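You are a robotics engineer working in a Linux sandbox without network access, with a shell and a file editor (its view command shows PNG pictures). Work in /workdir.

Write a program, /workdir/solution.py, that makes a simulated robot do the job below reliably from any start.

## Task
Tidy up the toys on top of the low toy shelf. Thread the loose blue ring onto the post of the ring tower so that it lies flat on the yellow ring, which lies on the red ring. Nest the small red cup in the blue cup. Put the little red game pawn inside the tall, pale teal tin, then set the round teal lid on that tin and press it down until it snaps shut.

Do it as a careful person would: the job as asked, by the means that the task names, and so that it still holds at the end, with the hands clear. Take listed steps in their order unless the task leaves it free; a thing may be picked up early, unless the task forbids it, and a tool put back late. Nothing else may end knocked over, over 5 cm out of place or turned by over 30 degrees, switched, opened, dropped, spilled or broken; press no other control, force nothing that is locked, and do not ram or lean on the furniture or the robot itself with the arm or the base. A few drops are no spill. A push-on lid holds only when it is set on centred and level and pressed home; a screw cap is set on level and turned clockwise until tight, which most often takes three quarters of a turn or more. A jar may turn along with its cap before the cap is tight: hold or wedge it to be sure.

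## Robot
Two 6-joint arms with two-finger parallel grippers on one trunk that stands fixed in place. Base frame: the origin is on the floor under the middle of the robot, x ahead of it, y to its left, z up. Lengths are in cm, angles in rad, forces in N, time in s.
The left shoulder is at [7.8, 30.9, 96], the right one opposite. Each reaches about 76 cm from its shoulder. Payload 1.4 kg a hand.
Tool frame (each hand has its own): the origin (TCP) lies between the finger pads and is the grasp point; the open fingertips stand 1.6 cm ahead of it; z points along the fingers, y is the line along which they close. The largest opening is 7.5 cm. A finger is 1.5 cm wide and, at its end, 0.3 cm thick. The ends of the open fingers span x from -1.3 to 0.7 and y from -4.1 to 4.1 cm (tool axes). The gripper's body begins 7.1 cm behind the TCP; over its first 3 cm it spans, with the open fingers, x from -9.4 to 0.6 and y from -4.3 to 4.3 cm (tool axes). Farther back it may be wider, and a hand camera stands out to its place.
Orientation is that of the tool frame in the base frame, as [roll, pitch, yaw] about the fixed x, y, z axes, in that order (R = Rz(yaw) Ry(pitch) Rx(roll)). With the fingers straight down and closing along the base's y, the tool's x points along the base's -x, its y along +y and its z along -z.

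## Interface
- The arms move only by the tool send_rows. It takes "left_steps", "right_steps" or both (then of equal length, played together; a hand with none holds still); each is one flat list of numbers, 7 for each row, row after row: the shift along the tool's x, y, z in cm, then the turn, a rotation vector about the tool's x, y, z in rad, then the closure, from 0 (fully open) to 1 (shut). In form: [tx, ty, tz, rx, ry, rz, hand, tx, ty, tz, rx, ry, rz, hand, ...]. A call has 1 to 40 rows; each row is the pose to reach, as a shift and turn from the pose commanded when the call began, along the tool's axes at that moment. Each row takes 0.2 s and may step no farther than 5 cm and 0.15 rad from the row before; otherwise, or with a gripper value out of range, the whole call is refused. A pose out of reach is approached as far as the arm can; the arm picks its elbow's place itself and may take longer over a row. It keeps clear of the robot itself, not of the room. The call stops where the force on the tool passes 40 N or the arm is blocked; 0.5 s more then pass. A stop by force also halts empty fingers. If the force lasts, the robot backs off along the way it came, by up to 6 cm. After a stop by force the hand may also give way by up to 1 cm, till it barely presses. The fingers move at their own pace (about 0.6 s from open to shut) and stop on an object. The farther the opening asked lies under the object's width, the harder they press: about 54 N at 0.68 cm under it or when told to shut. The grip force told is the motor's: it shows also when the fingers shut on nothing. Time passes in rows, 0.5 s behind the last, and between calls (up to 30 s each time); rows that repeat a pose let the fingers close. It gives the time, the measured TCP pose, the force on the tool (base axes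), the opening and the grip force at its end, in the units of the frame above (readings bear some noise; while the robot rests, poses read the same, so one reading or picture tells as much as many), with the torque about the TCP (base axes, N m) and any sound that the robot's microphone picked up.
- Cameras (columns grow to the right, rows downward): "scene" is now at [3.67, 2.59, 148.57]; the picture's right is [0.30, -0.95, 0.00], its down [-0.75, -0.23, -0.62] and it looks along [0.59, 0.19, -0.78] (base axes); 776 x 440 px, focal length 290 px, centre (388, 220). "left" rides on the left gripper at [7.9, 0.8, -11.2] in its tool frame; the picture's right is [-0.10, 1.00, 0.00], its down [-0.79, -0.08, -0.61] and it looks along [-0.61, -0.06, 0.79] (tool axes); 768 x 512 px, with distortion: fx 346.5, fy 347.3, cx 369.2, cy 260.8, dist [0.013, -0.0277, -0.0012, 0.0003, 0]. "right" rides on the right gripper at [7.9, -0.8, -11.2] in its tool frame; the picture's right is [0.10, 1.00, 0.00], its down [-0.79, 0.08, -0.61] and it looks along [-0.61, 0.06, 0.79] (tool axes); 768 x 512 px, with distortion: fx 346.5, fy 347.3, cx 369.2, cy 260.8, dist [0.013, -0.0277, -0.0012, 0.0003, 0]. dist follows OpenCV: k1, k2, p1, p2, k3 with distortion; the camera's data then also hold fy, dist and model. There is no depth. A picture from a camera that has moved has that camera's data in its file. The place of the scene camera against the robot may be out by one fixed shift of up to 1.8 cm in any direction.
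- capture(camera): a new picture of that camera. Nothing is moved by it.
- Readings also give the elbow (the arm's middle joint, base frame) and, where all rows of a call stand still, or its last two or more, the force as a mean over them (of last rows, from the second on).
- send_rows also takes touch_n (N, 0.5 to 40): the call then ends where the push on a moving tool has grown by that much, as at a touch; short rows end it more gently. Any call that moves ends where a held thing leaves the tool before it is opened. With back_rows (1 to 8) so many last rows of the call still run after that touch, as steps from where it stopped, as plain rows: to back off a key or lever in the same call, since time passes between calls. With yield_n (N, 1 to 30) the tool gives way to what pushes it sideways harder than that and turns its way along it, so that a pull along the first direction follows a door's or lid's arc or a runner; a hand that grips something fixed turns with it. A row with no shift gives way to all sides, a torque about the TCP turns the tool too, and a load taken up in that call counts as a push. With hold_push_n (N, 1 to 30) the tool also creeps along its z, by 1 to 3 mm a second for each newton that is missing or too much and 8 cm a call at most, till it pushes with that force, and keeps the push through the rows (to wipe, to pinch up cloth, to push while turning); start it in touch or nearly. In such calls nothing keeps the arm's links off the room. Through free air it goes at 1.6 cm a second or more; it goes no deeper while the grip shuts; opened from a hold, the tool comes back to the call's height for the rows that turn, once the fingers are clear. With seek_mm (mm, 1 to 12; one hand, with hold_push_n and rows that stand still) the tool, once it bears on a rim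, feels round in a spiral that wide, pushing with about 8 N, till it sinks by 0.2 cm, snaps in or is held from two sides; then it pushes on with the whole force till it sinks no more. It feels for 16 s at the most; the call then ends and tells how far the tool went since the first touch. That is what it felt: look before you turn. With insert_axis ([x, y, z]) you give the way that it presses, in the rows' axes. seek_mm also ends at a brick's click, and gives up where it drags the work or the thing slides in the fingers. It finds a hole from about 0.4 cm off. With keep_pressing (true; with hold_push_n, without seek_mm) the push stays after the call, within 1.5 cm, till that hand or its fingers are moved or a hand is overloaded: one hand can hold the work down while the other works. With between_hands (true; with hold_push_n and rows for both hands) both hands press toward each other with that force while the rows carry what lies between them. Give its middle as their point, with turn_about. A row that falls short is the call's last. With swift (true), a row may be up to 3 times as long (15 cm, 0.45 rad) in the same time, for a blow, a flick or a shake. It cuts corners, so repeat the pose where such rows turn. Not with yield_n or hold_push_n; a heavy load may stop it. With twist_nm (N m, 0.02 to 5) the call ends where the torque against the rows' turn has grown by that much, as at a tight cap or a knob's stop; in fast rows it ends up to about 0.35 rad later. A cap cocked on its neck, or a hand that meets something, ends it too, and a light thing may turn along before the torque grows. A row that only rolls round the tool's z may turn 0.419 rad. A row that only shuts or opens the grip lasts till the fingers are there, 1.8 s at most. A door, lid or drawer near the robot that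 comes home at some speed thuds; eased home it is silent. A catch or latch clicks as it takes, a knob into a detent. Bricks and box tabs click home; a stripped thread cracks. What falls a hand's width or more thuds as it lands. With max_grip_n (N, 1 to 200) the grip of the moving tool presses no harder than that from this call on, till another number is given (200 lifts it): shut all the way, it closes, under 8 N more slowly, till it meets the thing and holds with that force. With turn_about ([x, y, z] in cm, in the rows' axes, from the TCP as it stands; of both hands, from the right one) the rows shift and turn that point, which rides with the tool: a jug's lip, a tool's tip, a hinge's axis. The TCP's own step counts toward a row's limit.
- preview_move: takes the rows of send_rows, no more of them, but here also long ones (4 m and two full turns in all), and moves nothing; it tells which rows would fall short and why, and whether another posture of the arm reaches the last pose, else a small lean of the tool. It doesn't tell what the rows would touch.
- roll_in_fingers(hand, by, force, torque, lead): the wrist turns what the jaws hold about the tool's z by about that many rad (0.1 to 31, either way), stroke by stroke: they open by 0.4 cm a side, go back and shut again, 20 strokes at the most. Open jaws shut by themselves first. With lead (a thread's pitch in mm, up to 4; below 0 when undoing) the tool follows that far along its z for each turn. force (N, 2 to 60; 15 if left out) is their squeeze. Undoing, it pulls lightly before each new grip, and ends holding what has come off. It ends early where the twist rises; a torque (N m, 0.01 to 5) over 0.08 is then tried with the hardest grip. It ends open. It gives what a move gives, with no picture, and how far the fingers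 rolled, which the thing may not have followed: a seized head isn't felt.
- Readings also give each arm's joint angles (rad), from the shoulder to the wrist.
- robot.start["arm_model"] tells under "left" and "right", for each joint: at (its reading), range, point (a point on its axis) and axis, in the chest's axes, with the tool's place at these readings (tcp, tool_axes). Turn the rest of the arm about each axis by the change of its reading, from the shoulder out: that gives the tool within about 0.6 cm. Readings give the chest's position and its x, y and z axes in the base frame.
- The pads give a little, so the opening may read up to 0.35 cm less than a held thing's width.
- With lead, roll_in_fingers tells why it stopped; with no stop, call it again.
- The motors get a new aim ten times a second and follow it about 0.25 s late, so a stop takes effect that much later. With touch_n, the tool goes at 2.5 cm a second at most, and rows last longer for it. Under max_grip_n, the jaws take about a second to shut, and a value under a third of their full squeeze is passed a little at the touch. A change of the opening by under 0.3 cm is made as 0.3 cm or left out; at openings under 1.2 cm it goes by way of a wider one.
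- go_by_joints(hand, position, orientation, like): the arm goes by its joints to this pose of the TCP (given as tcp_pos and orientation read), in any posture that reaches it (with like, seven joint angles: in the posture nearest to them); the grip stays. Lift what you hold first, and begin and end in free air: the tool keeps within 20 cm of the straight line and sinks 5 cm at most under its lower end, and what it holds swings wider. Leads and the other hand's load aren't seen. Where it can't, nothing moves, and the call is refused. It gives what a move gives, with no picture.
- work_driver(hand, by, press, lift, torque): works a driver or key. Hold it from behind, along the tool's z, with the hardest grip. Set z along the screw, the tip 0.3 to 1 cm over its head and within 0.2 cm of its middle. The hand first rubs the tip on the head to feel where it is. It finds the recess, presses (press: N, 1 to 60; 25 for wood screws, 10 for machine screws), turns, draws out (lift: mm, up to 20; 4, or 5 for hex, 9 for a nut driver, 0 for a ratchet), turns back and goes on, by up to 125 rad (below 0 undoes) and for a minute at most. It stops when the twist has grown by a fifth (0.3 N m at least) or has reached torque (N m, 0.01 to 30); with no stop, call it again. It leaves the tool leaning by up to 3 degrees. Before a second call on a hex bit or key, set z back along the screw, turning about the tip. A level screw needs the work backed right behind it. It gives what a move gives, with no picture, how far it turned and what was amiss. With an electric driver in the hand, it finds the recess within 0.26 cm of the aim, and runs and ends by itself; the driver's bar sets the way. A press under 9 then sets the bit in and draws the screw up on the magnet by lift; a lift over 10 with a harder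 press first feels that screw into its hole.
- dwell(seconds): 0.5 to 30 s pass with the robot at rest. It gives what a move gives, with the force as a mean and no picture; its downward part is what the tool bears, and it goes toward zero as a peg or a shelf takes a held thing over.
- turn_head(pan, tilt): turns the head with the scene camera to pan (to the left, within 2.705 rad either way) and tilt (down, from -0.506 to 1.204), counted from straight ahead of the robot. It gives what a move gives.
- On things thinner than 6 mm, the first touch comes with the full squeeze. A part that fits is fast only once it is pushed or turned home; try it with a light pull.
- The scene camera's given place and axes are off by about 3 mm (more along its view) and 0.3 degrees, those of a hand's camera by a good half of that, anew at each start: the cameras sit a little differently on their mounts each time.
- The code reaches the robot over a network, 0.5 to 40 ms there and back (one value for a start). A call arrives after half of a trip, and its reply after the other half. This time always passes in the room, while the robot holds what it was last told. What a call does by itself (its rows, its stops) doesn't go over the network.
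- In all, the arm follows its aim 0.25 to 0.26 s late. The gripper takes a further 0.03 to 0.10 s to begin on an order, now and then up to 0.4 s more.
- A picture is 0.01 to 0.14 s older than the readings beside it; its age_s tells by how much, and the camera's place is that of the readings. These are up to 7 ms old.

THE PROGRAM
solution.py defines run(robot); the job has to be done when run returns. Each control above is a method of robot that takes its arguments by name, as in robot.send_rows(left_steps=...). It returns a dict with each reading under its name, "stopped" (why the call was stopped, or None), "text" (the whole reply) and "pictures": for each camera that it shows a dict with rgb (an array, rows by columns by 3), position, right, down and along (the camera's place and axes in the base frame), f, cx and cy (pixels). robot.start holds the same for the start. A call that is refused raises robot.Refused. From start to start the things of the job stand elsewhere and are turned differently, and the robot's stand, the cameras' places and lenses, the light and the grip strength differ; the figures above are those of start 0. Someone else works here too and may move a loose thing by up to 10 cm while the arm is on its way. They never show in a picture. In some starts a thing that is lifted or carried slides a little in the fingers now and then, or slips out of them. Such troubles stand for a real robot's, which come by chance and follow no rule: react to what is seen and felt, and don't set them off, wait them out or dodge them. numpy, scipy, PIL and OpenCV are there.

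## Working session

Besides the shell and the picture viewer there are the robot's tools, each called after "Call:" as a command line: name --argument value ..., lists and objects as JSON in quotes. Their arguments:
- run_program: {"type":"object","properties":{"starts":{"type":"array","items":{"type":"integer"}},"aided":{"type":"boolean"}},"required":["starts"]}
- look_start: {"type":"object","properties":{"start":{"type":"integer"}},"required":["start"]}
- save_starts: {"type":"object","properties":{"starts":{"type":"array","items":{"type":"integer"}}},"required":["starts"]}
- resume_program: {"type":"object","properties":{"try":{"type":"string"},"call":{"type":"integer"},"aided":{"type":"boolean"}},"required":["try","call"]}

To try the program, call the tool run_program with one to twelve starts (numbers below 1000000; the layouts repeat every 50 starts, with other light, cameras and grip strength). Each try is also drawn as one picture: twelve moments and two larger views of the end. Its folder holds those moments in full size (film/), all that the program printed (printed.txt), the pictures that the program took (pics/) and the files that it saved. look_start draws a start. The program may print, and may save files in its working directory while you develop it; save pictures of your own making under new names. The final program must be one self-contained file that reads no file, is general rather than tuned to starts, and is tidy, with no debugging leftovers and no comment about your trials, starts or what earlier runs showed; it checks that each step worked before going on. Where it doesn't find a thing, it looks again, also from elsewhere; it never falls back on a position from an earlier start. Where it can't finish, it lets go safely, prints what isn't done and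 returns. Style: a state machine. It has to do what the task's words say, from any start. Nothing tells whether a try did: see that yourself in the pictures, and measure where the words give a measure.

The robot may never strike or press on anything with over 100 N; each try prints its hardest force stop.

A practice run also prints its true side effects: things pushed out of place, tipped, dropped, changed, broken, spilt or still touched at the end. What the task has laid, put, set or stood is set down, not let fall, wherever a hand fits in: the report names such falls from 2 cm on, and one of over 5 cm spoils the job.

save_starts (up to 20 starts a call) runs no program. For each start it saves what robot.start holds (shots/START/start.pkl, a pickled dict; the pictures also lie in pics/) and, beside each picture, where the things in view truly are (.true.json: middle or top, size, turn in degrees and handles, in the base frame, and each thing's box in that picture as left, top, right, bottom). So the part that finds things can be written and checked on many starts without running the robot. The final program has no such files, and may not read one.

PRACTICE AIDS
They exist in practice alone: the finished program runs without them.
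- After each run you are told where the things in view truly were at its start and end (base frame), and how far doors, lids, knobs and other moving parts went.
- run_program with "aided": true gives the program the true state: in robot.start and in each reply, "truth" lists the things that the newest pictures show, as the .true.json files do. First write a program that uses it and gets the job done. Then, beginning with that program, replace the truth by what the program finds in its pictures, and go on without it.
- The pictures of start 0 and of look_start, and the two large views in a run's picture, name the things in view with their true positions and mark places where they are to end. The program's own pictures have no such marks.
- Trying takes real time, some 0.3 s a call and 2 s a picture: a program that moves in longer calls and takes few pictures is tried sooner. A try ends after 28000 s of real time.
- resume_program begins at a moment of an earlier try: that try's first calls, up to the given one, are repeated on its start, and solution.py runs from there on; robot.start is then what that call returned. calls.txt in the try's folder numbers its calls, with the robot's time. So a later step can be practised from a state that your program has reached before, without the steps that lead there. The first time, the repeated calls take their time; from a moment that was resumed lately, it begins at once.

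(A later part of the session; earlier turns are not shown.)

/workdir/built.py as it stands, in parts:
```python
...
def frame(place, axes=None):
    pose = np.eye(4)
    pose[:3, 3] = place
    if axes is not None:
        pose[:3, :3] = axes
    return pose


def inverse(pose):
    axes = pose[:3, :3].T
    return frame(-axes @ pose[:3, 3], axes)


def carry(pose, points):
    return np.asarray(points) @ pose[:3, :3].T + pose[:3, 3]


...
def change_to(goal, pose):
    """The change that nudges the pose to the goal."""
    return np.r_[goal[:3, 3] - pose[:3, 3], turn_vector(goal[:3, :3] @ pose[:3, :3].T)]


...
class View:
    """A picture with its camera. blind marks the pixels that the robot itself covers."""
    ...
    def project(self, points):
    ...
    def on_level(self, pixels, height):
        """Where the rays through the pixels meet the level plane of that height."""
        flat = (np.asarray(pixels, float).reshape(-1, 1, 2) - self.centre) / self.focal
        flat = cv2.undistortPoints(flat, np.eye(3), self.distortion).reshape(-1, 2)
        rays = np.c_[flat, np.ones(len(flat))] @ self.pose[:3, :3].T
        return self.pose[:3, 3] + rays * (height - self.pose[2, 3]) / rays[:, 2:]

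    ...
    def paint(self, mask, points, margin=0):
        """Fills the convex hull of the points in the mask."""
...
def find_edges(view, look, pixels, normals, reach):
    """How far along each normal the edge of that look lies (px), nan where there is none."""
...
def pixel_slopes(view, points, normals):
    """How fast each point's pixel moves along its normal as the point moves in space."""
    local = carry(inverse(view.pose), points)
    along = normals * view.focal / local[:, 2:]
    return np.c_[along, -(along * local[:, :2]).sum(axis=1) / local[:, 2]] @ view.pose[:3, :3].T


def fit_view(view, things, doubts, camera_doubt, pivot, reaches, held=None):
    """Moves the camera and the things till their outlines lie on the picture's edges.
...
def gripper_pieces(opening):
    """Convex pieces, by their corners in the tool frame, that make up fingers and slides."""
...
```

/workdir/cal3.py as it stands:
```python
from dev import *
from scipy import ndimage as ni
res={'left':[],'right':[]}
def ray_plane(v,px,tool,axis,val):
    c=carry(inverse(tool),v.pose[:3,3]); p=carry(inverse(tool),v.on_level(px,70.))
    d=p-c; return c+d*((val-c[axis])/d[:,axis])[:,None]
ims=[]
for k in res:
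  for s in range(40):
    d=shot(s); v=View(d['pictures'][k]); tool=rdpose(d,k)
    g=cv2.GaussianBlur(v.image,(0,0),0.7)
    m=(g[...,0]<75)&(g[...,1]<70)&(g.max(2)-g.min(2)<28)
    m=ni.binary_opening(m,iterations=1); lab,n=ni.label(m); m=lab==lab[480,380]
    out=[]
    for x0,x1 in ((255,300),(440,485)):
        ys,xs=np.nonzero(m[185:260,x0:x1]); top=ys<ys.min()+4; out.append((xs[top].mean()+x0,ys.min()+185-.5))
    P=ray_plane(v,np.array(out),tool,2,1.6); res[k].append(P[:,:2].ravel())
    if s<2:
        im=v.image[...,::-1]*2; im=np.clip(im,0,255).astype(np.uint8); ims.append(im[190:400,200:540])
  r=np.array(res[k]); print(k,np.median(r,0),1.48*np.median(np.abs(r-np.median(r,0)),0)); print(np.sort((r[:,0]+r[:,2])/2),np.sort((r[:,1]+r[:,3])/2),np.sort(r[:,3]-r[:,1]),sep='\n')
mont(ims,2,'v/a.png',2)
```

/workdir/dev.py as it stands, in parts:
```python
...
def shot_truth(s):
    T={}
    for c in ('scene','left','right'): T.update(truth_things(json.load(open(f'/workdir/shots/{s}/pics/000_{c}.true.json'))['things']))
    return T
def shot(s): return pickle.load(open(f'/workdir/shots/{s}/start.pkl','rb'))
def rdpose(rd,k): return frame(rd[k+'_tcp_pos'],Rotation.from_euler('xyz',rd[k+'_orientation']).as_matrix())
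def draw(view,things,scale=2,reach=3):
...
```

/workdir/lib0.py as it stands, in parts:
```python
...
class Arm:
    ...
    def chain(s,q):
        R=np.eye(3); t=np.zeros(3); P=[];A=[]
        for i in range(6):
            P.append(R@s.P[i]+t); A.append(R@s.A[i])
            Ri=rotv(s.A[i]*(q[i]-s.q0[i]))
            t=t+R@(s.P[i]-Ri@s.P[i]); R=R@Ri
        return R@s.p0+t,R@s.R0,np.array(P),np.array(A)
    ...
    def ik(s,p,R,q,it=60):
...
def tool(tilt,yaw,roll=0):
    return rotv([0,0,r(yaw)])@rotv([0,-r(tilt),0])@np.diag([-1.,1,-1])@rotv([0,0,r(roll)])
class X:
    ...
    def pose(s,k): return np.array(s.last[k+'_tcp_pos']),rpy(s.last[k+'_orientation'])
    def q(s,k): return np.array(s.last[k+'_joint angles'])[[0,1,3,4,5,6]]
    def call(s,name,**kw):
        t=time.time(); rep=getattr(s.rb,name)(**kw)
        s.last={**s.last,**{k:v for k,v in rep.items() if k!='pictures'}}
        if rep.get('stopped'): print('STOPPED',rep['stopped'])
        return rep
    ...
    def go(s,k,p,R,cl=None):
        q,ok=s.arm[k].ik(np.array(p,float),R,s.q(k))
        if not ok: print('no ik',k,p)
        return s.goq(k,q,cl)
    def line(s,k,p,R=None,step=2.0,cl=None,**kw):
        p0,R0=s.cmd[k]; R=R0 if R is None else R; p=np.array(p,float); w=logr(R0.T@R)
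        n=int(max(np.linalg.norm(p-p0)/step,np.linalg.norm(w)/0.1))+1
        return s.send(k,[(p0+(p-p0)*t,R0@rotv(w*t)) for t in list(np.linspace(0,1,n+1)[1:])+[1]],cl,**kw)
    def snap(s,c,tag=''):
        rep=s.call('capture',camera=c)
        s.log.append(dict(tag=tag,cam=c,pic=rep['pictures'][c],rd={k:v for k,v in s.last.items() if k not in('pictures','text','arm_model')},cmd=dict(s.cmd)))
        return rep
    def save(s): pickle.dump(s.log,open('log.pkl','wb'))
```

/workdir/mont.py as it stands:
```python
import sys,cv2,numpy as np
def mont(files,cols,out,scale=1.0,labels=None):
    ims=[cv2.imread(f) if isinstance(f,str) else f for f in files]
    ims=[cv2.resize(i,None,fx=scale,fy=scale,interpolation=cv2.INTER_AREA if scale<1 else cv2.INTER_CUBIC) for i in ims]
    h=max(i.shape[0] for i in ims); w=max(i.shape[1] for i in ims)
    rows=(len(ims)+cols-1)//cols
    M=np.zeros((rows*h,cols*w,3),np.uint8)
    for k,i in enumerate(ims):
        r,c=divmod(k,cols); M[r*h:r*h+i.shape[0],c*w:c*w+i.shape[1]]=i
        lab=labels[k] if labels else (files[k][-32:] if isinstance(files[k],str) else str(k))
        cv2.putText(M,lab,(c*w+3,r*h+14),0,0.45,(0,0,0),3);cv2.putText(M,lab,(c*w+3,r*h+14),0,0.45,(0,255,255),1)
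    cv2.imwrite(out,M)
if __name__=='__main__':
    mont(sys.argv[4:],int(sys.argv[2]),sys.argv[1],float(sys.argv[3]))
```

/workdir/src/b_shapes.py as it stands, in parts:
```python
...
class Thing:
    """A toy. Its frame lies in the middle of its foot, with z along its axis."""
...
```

View /workdir/v/a.png

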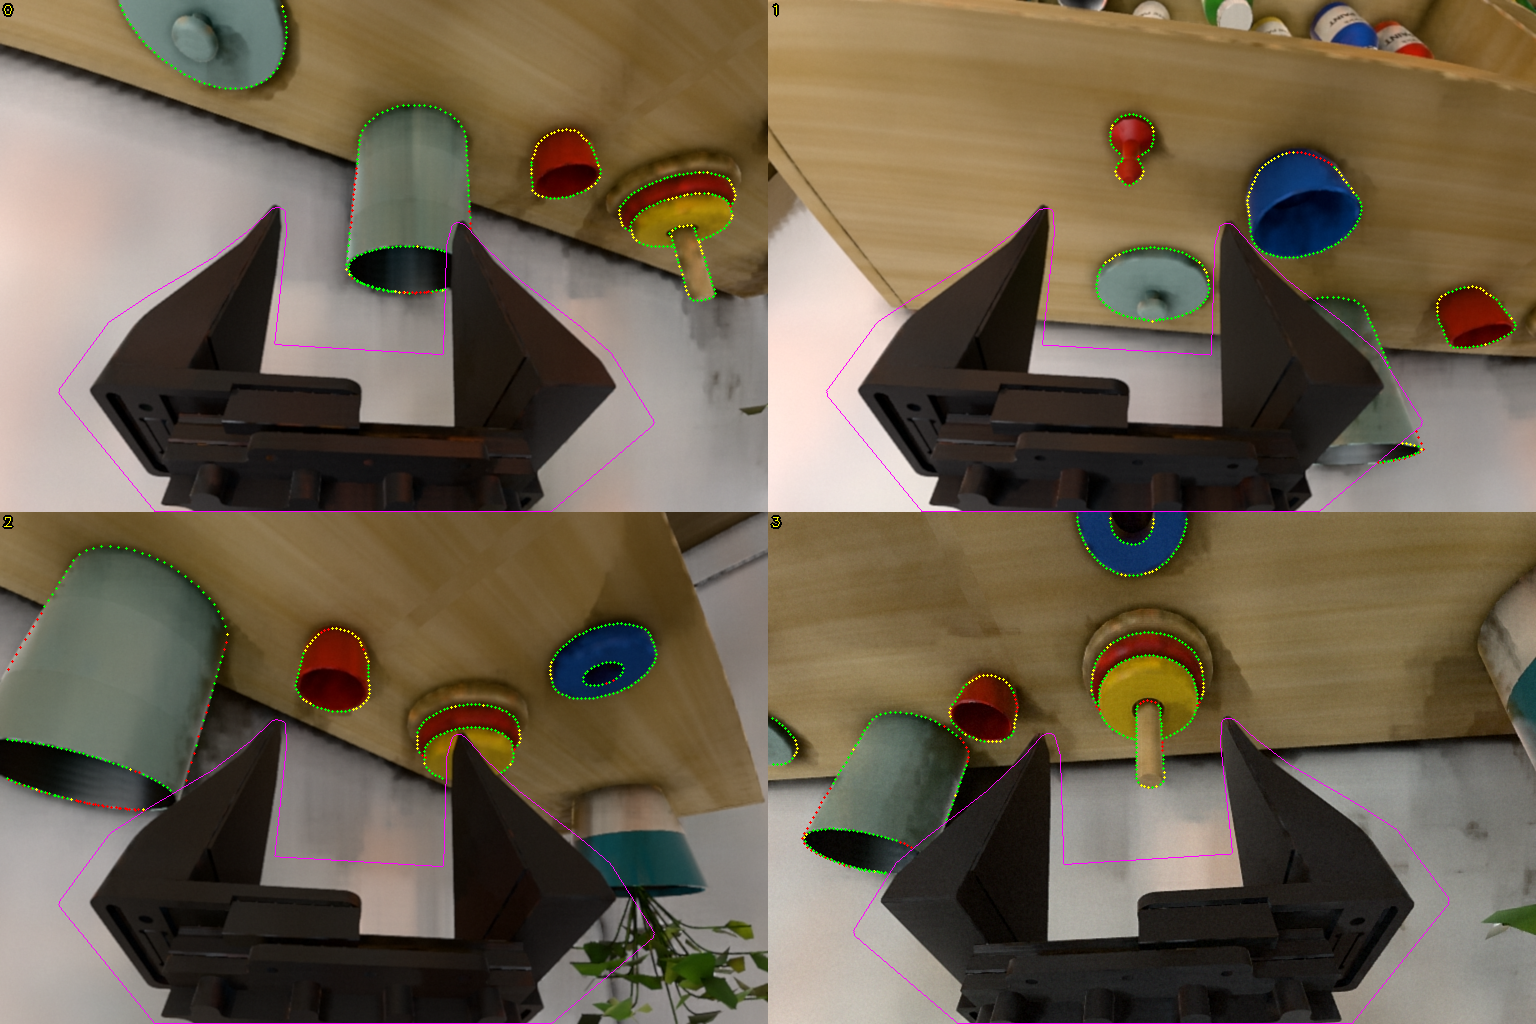

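```bash
cd /workdir && sed -i 's/m=lab==lab\[480,380\]/m=lab==np.bincount(lab[400:][lab[400:]>0]).argmax()/; s/        ys,xs=np.nonzero(m\[185:260,x0:x1\]);/        m[259,x0]=True; ys,xs=np.nonzero(m[185:260,x0:x1]);/' cal3.py && python3 cal3.py
```

```text
left [ 0.55 -3.97  0.53  3.94] [0.12 0.16 0.08 0.09]
[-1.76 -1.71  0.34  0.42  0.43  0.43  0.45  0.45  0.46  0.48  0.49  0.49  0.5   0.51  0.51  0.51  0.53  0.53  0.54  0.55  0.55  0.56  0.56  0.57  0.57  0.58  0.59  0.59
  0.6   0.62  0.65  0.66  0.67  0.74  0.76  0.78  0.81  0.96  1.03  1.08]
[-1.18 -1.15 -0.26 -0.21 -0.19 -0.17 -0.14 -0.14 -0.13 -0.12 -0.1  -0.1  -0.08 -0.08 -0.08 -0.07 -0.03 -0.03 -0.01 -0.   -0.   -0.   -0.    0.01  0.02  0.03  0.03  0.03
  0.04  0.05  0.05  0.05  0.06  0.06  0.07  0.1   0.1   0.12  0.13  0.13]
[7.56 7.7  7.73 7.75 7.76 7.78 7.79 7.79 7.81 7.82 7.82 7.84 7.84 7.85 7.87 7.87 7.87 7.9  7.91 7.92 7.92 7.94 7.94 7.95 7.95 7.98 7.99 8.   8.02 8.04 8.04 8.06 8.07
 8.08 8.11 8.12 8.17 8.24 8.55 8.55]
right [ 0.58 -4.01  0.62  3.92] [0.15 0.17 0.2  0.16]
[-1.03  0.3   0.38  0.42  0.46  0.48  0.48  0.49  0.49  0.5   0.5   0.5   0.51  0.52  0.52  0.57  0.58  0.6   0.61  0.62  0.63  0.64  0.65  0.65  0.68  0.68  0.68  0.7
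  0.7   0.71  0.71  0.78  0.8   0.8   0.82  0.86  0.88  0.88  1.    1.52]
[-0.44 -0.41 -0.41 -0.3  -0.3  -0.28 -0.25 -0.2  -0.16 -0.15 -0.15 -0.14 -0.14 -0.14 -0.13 -0.1  -0.1  -0.09 -0.08 -0.08 -0.06 -0.05 -0.04 -0.04 -0.03 -0.01 -0.01 -0.01
  0.    0.02  0.03  0.05  0.05  0.08  0.08  0.1   0.14  0.15  0.17  0.25]
[7.39 7.42 7.66 7.7  7.71 7.72 7.72 7.75 7.8  7.8  7.82 7.83 7.83 7.83 7.85 7.87 7.88 7.88 7.9  7.9  7.9  7.91 7.92 7.93 7.93 7.95 7.97 8.   8.   8.01 8.02 8.03 8.04
 8.05 8.1  8.1  8.11 8.14 8.45 9.42]
```

```bash
cd /workdir && cat > e3.py <<'E'
def run(robot):
    x=X(robot)
    x.go('left',[25,40,104],tool(10,10))
    k='right'
    for p,R in [([48,-10,84],tool(25,25)),([64,-12,90],tool(55,18))]:
        p=np.array(p,float)
        x.go(k,p+[-3,0,10],R)
        x.line(k,p,R)
        def rec(tag,pic):
            if pic: x.snap(k,tag)
            else: x.log.append(dict(tag=tag,rd={a:b for a,b in x.last.items() if a not in('pictures','text','arm_model')},cmd=dict(x.cmd)))
        rec('0',1)
        for ax in (2,0,1):
            for d in (0.2,0.4,0.6,0.8,1.0,1.4,2,1.8,1.6,1.4,1.2,1.0,0.6,0,-0.5,-1,-0.5,0):
                e=np.eye(3)[ax]*d
                x.line(k,p+e,R); rec(f'{ax} {d}',d in(2,-1))
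        x.call('dwell',seconds=2); rec('dwell',0)
        x.line(k,p+[-3,0,10],R)
    x.save()
E
cat lib0.py e3.py > solution.py
```

```text
(no output)
```

Call:
run_program --starts '[29]' --aided true

```text
start 29: the program ran to its end; ended at 122 s after 131 calls; force stops 0; side effects: none; picture: runs/006_start29/film.png
truly, at the start (base frame, cm): tower ring middle [47.2, 9.9, 70.9], turned -76.0 degrees; tower ring middle [60.9, 22.0, 74.3], turned 180.0 degrees; stacking cup middle [68.4, 1.9, 72.0], turned -152.0 degrees; stacking cup top [45.8, -4.5, 70.5], turned 13.0 degrees; game pawn middle [55.8, -25.4, 72.1], turned 90.0 degrees; tea caddy middle [66.9, -8.0, 76.4], turned 180.0 degrees; stacking cup middle [45.8, -4.5, 72.1], turned 13.0 degrees; tower ring middle [60.9, 22.0, 72.5], turned 180.0 degrees; ring tower middle [60.9, 22.0, 76.0], turned 180.0 degrees
truly, at the end (base frame, cm): tower ring middle [47.2, 9.9, 70.9], turned -76.0 degrees; tower ring middle [60.9, 22.0, 74.3], turned 180.0 degrees; stacking cup middle [68.4, 1.9, 72.0], turned -152.0 degrees; stacking cup top [45.8, -4.5, 70.5], turned 13.0 degrees; game pawn middle [55.8, -25.4, 72.1], turned 90.0 degrees; tea caddy middle [66.9, -8.0, 76.4], turned 180.0 degrees; tea caddy lid middle [63.9, -22.0, 71.7], turned 180.0 degrees; stacking cup middle [45.8, -4.5, 72.1], turned 13.0 degrees; crayon picture of flowers middle [74.1, 8.0, 128.0], turned -90.0 degrees; tower ring middle [60.9, 22.0, 72.5], turned 180.0 degrees; ring tower middle [60.9, 22.0, 76.0], turned 180.0 degrees; leafy plant middle [55.3, 54.8, 85.2], turned 180.0 degrees
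```

```bash
cd /workdir && cat > an3.py <<'E'
from dev import *
import lib0
L=pickle.load(open('runs/006_start29/log.pkl','rb')); T=shot_truth(29); T['lid']=np.array([63.9,-22,70])
a=lib0.Arm(shot(29),'right'); k='right'
for i,l in enumerate(L):
    rd=l['rd']; tool=rdpose(rd,k); cmd=frame(*l['cmd'][k]); q=np.array(rd[k+'_joint angles'])[[0,1,3,4,5,6]]
    if l['tag']=='0': p0=cmd[:3,3]
    qc,_=a.ik(cmd[:3,3],cmd[:3,:3],q); qm,_=a.ik(tool[:3,3],tool[:3,:3],q)
    s=f"{l['tag']:7s} {tool[:3,3]-p0} {np.round((qm-qc)*1000).astype(int)} F{rd[k+'_ft_force']}"
    if 'pic' in l:
        v=View(l['pic']); mount=inverse(tool)@v.pose
        for p in gripper_pieces(7.5): v.paint(v.blind,carry(tool,p),4)
        things=[Thing(n,frame(p)) for n,p in T.items()]
        m=fit_view(v,things,{n:np.full(6,1e-3) for n in T},np.array([1,1,1,.08,.08,.08]),tool[:3,3],[40,30,20,12,8,5,3,3])
        ch=change_to(v.pose@inverse(mount),tool); s+=f" err {ch[:3]} {np.degrees(ch[3:])} {sum(x.confirmed for x in m.values())}"
    if i>55 or 'pic' in l or l['tag'][0]=='2': print(s)
E
python3 an3.py
```

```text
0       [0.24 0.14 0.75] [  2 -11 -10   8   6   5] F[0.0, 1.1, 2.4] err [ 0.28 -0.75 -1.05] [-3.38  4.9   2.13] 442
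2 0.2   [0.24 0.13 0.77] [ 2 -9 -6  1  6  5] F[0.0, 1.1, 1.0]
2 0.4   [0.21 0.11 0.76] [ 2 -6 -2 -5  6  5] F[-3.7, -0.7, 0.8]
2 0.6   [0.07 0.09 0.76] [ 3 -4  1 -4  6  6] F[-2.9, -1.2, -0.2]
2 0.8   [0.   0.05 0.77] [ 3  0  2 -3  6  6] F[-3.6, -1.8, -0.3]
2 1.0   [-0.13  0.03  0.79] [ 4  2  5 -3  7  7] F[-2.8, -1.1, -0.7]
2 1.4   [-0.24 -0.03  0.9 ] [ 3  5 10 -7  6  5] F[-0.6, -0.1, -1.9]
2 2     [-0.32 -0.08  1.12] [ 3 14 11 -7  6  6] F[2.0, 1.9, -1.9] err [ 0.27 -0.8  -1.13] [-3.34  5.03  2.12] 414
2 1.8   [-0.27 -0.08  1.13] [ 3 11  6 -2  6  6] F[-0.5, 0.1, -1.6]
2 1.6   [-0.24 -0.04  1.13] [ 3 10  0  6  6  6] F[0.4, -0.2, 0.6]
2 1.4   [-0.13 -0.01  1.15] [ 3  7 -4  7  6  6] F[1.2, 0.7, 0.0]
2 1.2   [-0.02  0.09  1.18] [ 4  4 -6  6  7  7] F[1.7, 1.7, 1.2]
2 1.0   [0.1  0.09 1.16] [  2   3 -11   9   6   5] F[1.6, 0.1, 1.2]
2 0.6   [0.25 0.12 1.11] [  2  -2 -16  12   6   4] F[1.8, 0.4, 1.2]
2 0     [0.34 0.22 0.78] [  3  -7 -18  11   7   6] F[0.5, 0.4, 0.9]
2 -0.5  [0.24 0.12 0.21] [  2  -9 -13  11   6   4] F[0.0, 0.4, 1.7]
2 -1    [ 0.21  0.14 -0.33] [  2  -8 -13  13   6   6] F[0.6, 0.5, 2.2] err [ 0.3  -0.8  -1.06] [-3.38  4.98  2.09] 425
2 -0.5  [ 0.08  0.09 -0.34] [ 3 -2 -2  0  6  6] F[0.7, 0.0, 0.2]
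2 0     [-0.23 -0.07 -0.38] [2 5 5 0 6 6] F[-1.8, -0.1, -1.0]
0 2     [1.85 0.19 0.27] [  8 -14  15 -12  10  10] F[-5.7, -1.5, -0.2] err [ 0.25 -0.7  -1.09] [-3.32  4.91  2.08] 451
0 -1    [-1.09 -0.18 -0.57] [-3 15 -3  4 -2 -3] F[4.4, 1.7, -0.9] err [ 0.36 -1.   -1.09] [-3.28  5.05  1.91] 376
1 2     [0.16 1.9  0.33] [-5 -8  2 -3 -7 -4] F[-1.5, -2.0, -1.5] err [ 0.4  -1.02 -1.11] [-3.41  4.85  1.9 ] 437
1 -1    [-0.18 -0.92 -0.49] [  5  16 -10  11   7   8] F[4.5, 2.7, -0.5] err [ 0.23 -0.72 -1.12] [-3.27  5.08  2.11] 389
0       [0.02 0.04 0.62] [  2 -13   7  -8   7   5] F[0.3, 0.7, 0.4] err [ 0.54 -0.46 -0.13] [-2.2   2.89  3.55] 15
2 0.2   [0.   0.05 0.63] [  2 -11  12 -14   6   4] F[-3.5, -0.3, 0.1]
2 0.4   [-0.13  0.02  0.55] [  2 -10  16 -13   3   2] F[-4.2, -0.6, -0.9]
2 0.6   [-0.08  0.03  0.72] [  2  -7  13 -12   3   2] F[-3.8, -1.0, -0.7]
2 0.8   [-0.2   0.01  0.65] [  2  -5  16 -10   3   2] F[-3.7, -1.0, 0.0]
2 1.0   [-0.14  0.04  0.81] [ 2 -2  9 -6  2  2] F[-4.7, -0.9, -0.6]
2 1.4   [-0.2   0.12  0.99] [  4   1  13 -10   5   3] F[0.7, 1.4, -2.8]
2 2     [-0.14  0.05  1.41] [ 2  7  7 -4  2  2] F[-3.4, -0.8, -2.0] err [ 0.57 -0.33 -0.42] [-3.1   3.64  2.9 ] 17
2 1.8   [-0.14  0.09  1.39] [3 5 2 2 3 2] F[0.0, 0.2, -0.5]
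2 1.6   [-0.12  0.07  1.39] [2 2 0 5 3 2] F[1.7, 0.6, 0.3]
2 1.4   [-0.06  0.08  1.44] [ 2  1 -6 10  2  2] F[0.9, 0.4, 0.5]
2 1.2   [0.   0.03 1.38] [ 1 -1 -7 10  2  1] F[2.0, 0.7, 1.8]
2 1.0   [0.03 0.04 1.41] [  1  -3 -11  14   3   2] F[1.8, 1.4, 1.4]
2 0.6   [0.12 0.1  1.3 ] [  2  -7 -10   8   3   2] F[2.3, 1.5, 1.5]
2 0     [0.14 0.11 1.02] [  2 -12 -13  13   3   2] F[-0.2, 0.7, 1.3]
2 -0.5  [0.08 0.12 0.39] [  2 -11 -11  13   4   2] F[-1.0, -0.1, 1.6]
2 -1    [ 0.12  0.14 -0.08] [  2 -11 -12  13   4   2] F[-0.2, 0.7, 2.2] err [ 0.63 -0.37 -0.12] [-2.88  3.82  2.66] 19
2 -0.5  [ 0.08  0.12 -0.08] [ 2 -5 -2 -2  4  2] F[-3.7, -0.6, 0.0]
2 0     [-0.09  0.07 -0.17] [2 2 2 1 2 2] F[-4.7, -1.2, -0.9]
0 0.2   [0.27 0.11 0.52] [ 2 -7 -2 -1  2  2] F[-5.4, -1.9, -0.6]
0 0.4   [0.45 0.16 0.56] [ 3 -8 -2  0  3  3] F[-5.8, -2.4, -0.3]
0 0.6   [0.57 0.17 0.63] [  4 -12   2   0   4   3] F[-6.3, -2.3, -1.2]
0 0.8   [0.73 0.24 0.59] [  5 -12   4  -2   5   4] F[-6.9, -2.1, -0.4]
0 1.0   [0.93 0.28 0.46] [  6 -10   6  -6   5   4] F[-7.2, -1.6, -1.4]
0 1.4   [1.26 0.26 0.52] [  6 -15  13 -10   7   5] F[-5.8, -0.2, -0.6]
0 2     [1.94 0.22 0.45] [  5 -10   7  -7   8   5] F[-7.3, -1.0, -0.4] err [ 0.15 -0.6  -1.73] [-2.7   2.68  2.25] 66
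0 1.8   [1.95 0.23 0.46] [ 4 -2 -8  0  7  5] F[1.6, 1.4, 1.6]
0 1.6   [ 1.53  0.11 -0.32] [ 3  5  1 -1  4  4] F[5.7, 2.4, 0.2]
0 1.4   [ 1.29  0.03 -0.8 ] [ 2 14 -4  5  3  3] F[4.8, 2.6, -1.2]
0 1.2   [ 1.08  0.07 -0.98] [ 2 19 -9 10  3  3] F[5.6, 1.8, -0.7]
0 1.0   [ 0.93  0.03 -1.05] [  1  23 -13  13   3   3] F[5.7, 2.5, 0.0]
0 0.6   [ 0.48  0.02 -0.99] [ 1 19 -7  9  1  1] F[5.8, 1.4, -0.9]
0 0     [-0.13 -0.08 -1.02] [-1 18 -4  6 -3 -1] F[6.3, 1.4, -0.4]
0 -0.5  [-0.62 -0.14 -0.96] [-3 17 -4  8 -4 -2] F[6.1, 2.1, -0.4]
0 -1    [-1.16 -0.12 -0.9 ] [-3 14  0  5 -6 -4] F[6.2, 2.2, -0.6] err [ 0.54 -0.85  0.06] [-1.72  3.31  2.56] 21
0 -0.5  [-0.75 -0.03 -0.23] [ 0 -4 13 -4 -3 -2] F[-3.1, -0.9, -0.7]
0 0     [-0.11  0.05  0.62] [  1 -18  15 -11  -1   0] F[-6.4, -1.0, 0.1]
1 0.2   [-0.06  0.19  0.51] [ -1 -14  12 -10  -4  -2] F[-5.8, -2.5, -0.2]
1 0.4   [-0.03  0.38  0.55] [ -1 -13   7  -4  -5  -4] F[-0.5, -0.7, -0.6]
1 0.6   [0.   0.53 0.46] [ -3 -11   8  -6  -7  -5] F[0.6, 0.4, -0.1]
1 0.8   [0.   0.71 0.51] [ -3 -12   6  -3  -7  -5] F[-6.4, -2.3, -0.3]
1 1.0   [-0.05  0.88  0.51] [ -3 -14  10  -5  -7  -5] F[-4.6, -2.8, -0.5]
1 1.4   [0.01 1.38 0.53] [ -2 -12   8  -8  -9  -6] F[-5.9, -1.4, -1.4]
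1 2     [-0.04  1.94  0.58] [ -2 -14   8  -4  -8  -5] F[-7.0, -2.7, 0.1] err [ 0.35 -0.94  0.04] [-2.9   2.86  2.82] 14
1 1.8   [-0.02  1.87  0.59] [  0 -12   4  -2  -6  -4] F[-6.3, -2.2, 0.1]
1 1.6   [0.01 1.79 0.59] [ 2 -9 -1  0 -3 -2] F[-5.4, -1.7, 0.8]
1 1.4   [0.06 1.65 0.6 ] [ 3 -7 -6  2 -2  0] F[-0.1, 0.0, 0.2]
1 1.2   [0.11 1.57 0.59] [  5  -3 -11   5   2   2] F[-1.1, -1.0, 1.1]
1 1.0   [0.17 1.31 0.58] [  5  -2 -14   5   4   3] F[1.3, 0.5, 0.9]
1 0.6   [0.08 0.79 0.18] [ 4  2 -9  5  7  4] F[2.6, 0.9, -1.1]
1 0     [-0.08  0.18 -0.47] [ 5 10 -6  7  6  5] F[3.3, 1.8, -0.3]
1 -0.5  [-0.09 -0.47 -0.76] [ 1 16 -8 10  3  3] F[5.7, 2.6, -0.3]
1 -1    [-0.15 -0.98 -0.88] [ 2 15 -3  7  5  4] F[6.3, 1.4, -0.3] err [ 0.38 -0.58  0.3 ] [-1.76  3.06  3.15] 23
1 -0.5  [-0.21 -0.73 -0.87] [-3 10  5  4 -3 -1] F[5.1, 1.1, -1.3]
1 0     [-0.17 -0.23 -0.58] [-5  5  8  0 -8 -5] F[3.9, 0.7, -2.4]
dwell   [-0.17 -0.22 -0.59] [-4  5  8 -1 -8 -5] F[-1.2, -1.0, -1.1]
```

```bash
cd /workdir && cat > an4.py <<'E'
from dev import *
import lib0
L=pickle.load(open('runs/006_start29/log.pkl','rb'))
a=lib0.Arm(shot(29),'right'); k='right'
X=[];Y=[]
for i,l in enumerate(L):
    rd=l['rd']; tool=rdpose(rd,k); cmd=frame(*l['cmd'][k]); q=np.array(rd[k+'_joint angles'])[[0,1,3,4,5,6]]
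    qc,_=a.ik(cmd[:3,3],cmd[:3,:3],q); qm,_=a.ik(tool[:3,3],tool[:3,:3],q)
    p,R,P,A=a.chain(qm)
    tau=np.cross(A,p-P)/100@rd[k+'_ft_force']+A@rd[k+'_wrist_torque']
    X.append(qm-qc);Y.append(tau)
X=np.array(X);Y=np.array(Y)
for j in range(6):
    c=np.polyfit(X[:,j],Y[:,j],1); print(j,c,np.corrcoef(X[:,j],Y[:,j])[0,1].round(2),Y[:,j].std().round(2), np.percentile(X[:,j],[3,15,85,97])*1000)
cv2.imwrite('v/a.png',L[56]['pic']['rgb'][...,::-1])
E
python3 an4.py
```

```text
0 [45.66  0.02] 0.43 0.31 [-4.45 -2.54  4.19  6.29]
1 [-10.27   0.11] -0.17 0.6 [-14.29 -11.52  13.61  18.43]
2 [105.13   0.15] 0.71 1.23 [-13.24  -8.43   9.62  14.5 ]
3 [-81.67   0.18] -0.69 0.82 [-11.54  -6.78   8.89  12.95]
4 [-4.09 -0.  ] -0.21 0.09 [-7.69 -3.51  6.63  8.02]
5 [ 8.35 -0.  ] 0.64 0.05 [-5.11 -2.48  6.3   8.94]
```

View /workdir/v/a.png

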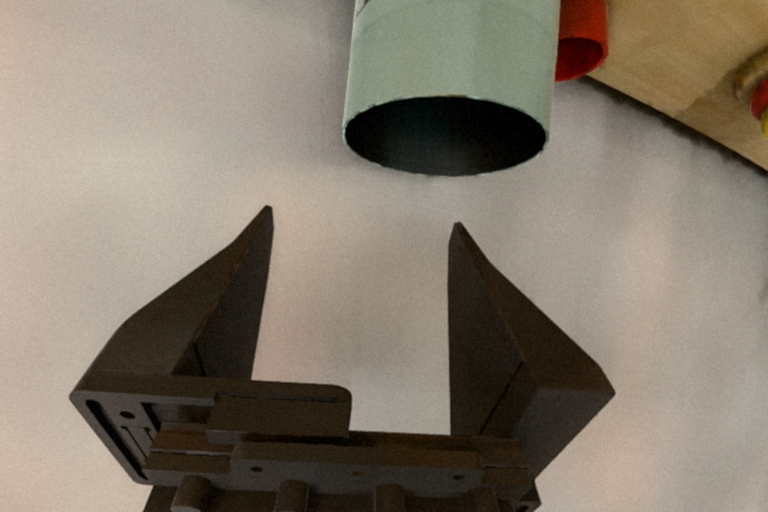

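```bash
cd /workdir && cat > an5.py <<'E'
from dev import *
L=pickle.load(open('runs/006_start29/log.pkl','rb')); T=shot_truth(29); T['lid']=np.array([63.9,-22,70]); k='right'
l=L[56]; rd=l['rd']; tool=rdpose(rd,k)
v=View(l['pic']); mount=inverse(tool)@v.pose
for p in gripper_pieces(7.5): v.paint(v.blind,carry(tool,p),4)
things=[Thing(n,frame(p)) for n,p in T.items()]
ims=[draw(v,things,1,30)]
m=fit_view(v,things,{n:np.full(6,1e-3) for n in T},np.array([1,1,1,.08,.08,.08]),tool[:3,3],[40,30,20,12,8,5,3,3])
ims.append(draw(v,things,1)); mont(ims,2,'v/a.png')
print(m)
E
python3 an5.py
```

```text
{'ring': Match(expected=0, confirmed=0), 'tower': Match(expected=30, confirmed=0), 'red cup': Match(expected=18, confirmed=4), 'pawn': Match(expected=0, confirmed=0), 'tin': Match(expected=139, confirmed=11), 'blue cup': Match(expected=0, confirmed=0), 'lid': Match(expected=0, confirmed=0)}
```

View /workdir/v/a.png

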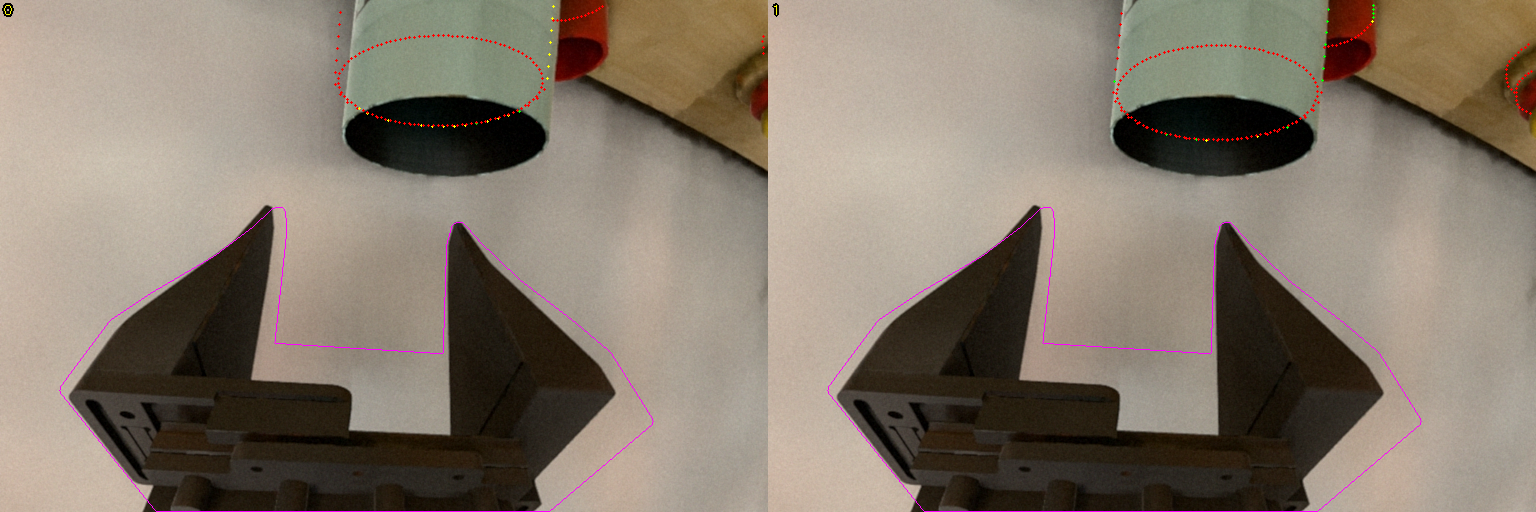

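```bash
cd /workdir && cat > cal4.py <<'E'
from dev import *
def ray_plane(v,px,tool,axis,val):
    c=carry(inverse(tool),v.pose[:3,3]); p=carry(inverse(tool),v.on_level(px,70.))
    d=p-c; return c+d*((val-c[axis])/d[:,axis])[:,None]
d=shot(8); v=View(d['pictures']['right']); tool=rdpose(d,'right')
print(ray_plane(v,np.array([(272,208),(246,240),(135,322),(92,390),(150,470)],float),tool,0,0.6))
print(ray_plane(v,np.array([(467,226),(492,268),(540,310),(600,358),(615,386),(545,465)],float),tool,0,0.6))
print(ray_plane(v,np.array([(280,215),(276,270),(270,320),(262,370)],float),tool,1,-3.75))
print(ray_plane(v,np.array([(453,240),(453,300),(454,420)],float),tool,1,3.75))
# dense mean outline, as y over z in the plane x=0.6
zs=np.r_[np.arange(1.2,-7.6,-0.3)]
y0=np.interp(-zs,[-1.6,0.5,4.6,5.5,7.6],[4.0,4.4,6.3,6.6,4.3])
data=[(View(shot(s)['pictures'][k]),rdpose(shot(s),k),k) for s in range(40) for k in ('left','right')]
Y={1:y0.copy(),-1:y0.copy()}; sh=np.zeros((80,3))
for it,reach in enumerate([25,18,12,8,5,4,4,4]):
    R={1:[],-1:[]}
    for i,(v,tool,k) in enumerate(data):
        rows=[];ms=[];tmp={}
        for side in (1,-1):
            sg=side*(1 if k=='right' else -1)
            P=carry(tool,np.c_[np.full(len(zs),0.6),sg*Y[side],zs]+sh[i]); px=v.project(P)
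            t=np.gradient(px,axis=0); n=np.c_[t[:,1],-t[:,0]]*sg; n/=np.linalg.norm(n,axis=1)[:,None]
            off=find_edges(v,'dark',px,n,reach); g=pixel_slopes(v,P,n)@tool[:3,:3]
            tmp[side]=(off,g,sg); ok=np.isfinite(off); rows.append(g[ok]); ms.append(off[ok])
        A=np.vstack(rows);b=np.concatenate(ms);x=np.zeros(3)
        if it>1:
          for _ in range(4):
            w=1/(1+((b-A@x)/(reach/4))**2); x=np.linalg.solve((A.T*w)@A+np.eye(3)*25,A.T@(w*b)-25*sh[i])
        sh[i]+=x
        for side,(off,g,sg) in tmp.items(): R[side].append((off-g@x)/(g[:,1]*sg))
    for side in Y: Y[side]+=np.nan_to_num(np.nanmedian(R[side],0))
    sh-=sh.mean(0)
print(np.c_[zs,Y[1],Y[-1],np.nanmedian(np.abs(R[1]),0)*10,np.isfinite(R[1]).mean(0)]); print(sh.std(0),np.abs(sh).max(0),sh[59],sh[16:18])
E
python3 cal4.py
```

```text
[[ 0.6  -4.01  1.25]
 [ 0.6  -4.4  -1.09]
 [ 0.6  -6.12 -5.08]
 [ 0.6  -6.05 -7.03]
 [ 0.6  -4.11 -8.53]]
[[ 0.6   4.05  1.13]
 [ 0.6   4.32 -1.62]
 [ 0.6   5.29 -3.58]
 [ 0.6   6.31 -5.31]
 [ 0.6   6.24 -6.18]
 [ 0.6   3.57 -8.14]]
[[ 0.18 -3.75  1.45]
 [-1.66 -3.75  0.08]
 [-3.   -3.75 -1.5 ]
 [-3.96 -3.75 -3.19]]
[[-0.35  3.75  1.44]
 [-1.98  3.75 -0.64]
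 [-4.76  3.75 -4.37]]
[[ 1.2   4.1   4.1   0.12  0.89]
 [ 0.9   4.16  4.16  0.11  0.9 ]
 [ 0.6   4.21  4.21  0.1   0.89]
 [ 0.3   4.26  4.27  0.09  0.89]
 [-0.    4.31  4.32  0.07  0.89]
 [-0.3   4.37  4.37  0.06  0.89]
 [-0.6   4.42  4.43  0.06  0.9 ]
 [-0.9   4.48  4.48  0.05  0.86]
 [-1.2   4.56  4.56  0.04  0.82]
 [-1.5   4.68  4.68  0.06  0.82]
 [-1.8   4.8   4.81  0.03  0.91]
 [-2.1   4.93  4.93  0.04  0.9 ]
 [-2.4   5.06  5.06  0.04  0.9 ]
 [-2.7   5.18  5.19  0.04  0.91]
 [-3.    5.31  5.31  0.04  0.85]
 [-3.3   5.43  5.43  0.05  0.86]
 [-3.6   5.56  5.56  0.04  0.89]
 [-3.9   5.68  5.69  0.04  0.79]
 [-4.2   5.81  5.81  0.05  0.85]
 [-4.5   5.93  5.94  0.05  0.8 ]
 [-4.8   6.06  6.04  0.06  0.78]
 [-5.1   6.19  6.09  0.08  0.8 ]
 [-5.4   6.28  6.11  0.08  0.85]
 [-5.7   6.28  6.11  0.06  0.89]
 [-6.    6.28  6.11  0.08  0.94]
 [-6.3   6.06  6.11  0.18  0.93]
 [-6.6   5.64  6.11  0.05  0.96]
 [-6.9   5.22  6.11  0.06  0.99]
 [-7.2   4.8   5.88  0.16  1.  ]
 [-7.5   4.38  4.45  0.24  0.96]]
[0.15 0.11 0.17] [0.38 0.27 0.5 ] [ 0.15 -0.27 -0.29] [[ 0.09 -0.16 -0.16]
 [ 0.    0.02 -0.04]]/workdir/cal4.py:31: RuntimeWarning: All-NaN slice encountered
  for side in Y: Y[side]+=np.nan_to_num(np.nanmedian(R[side],0))
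```

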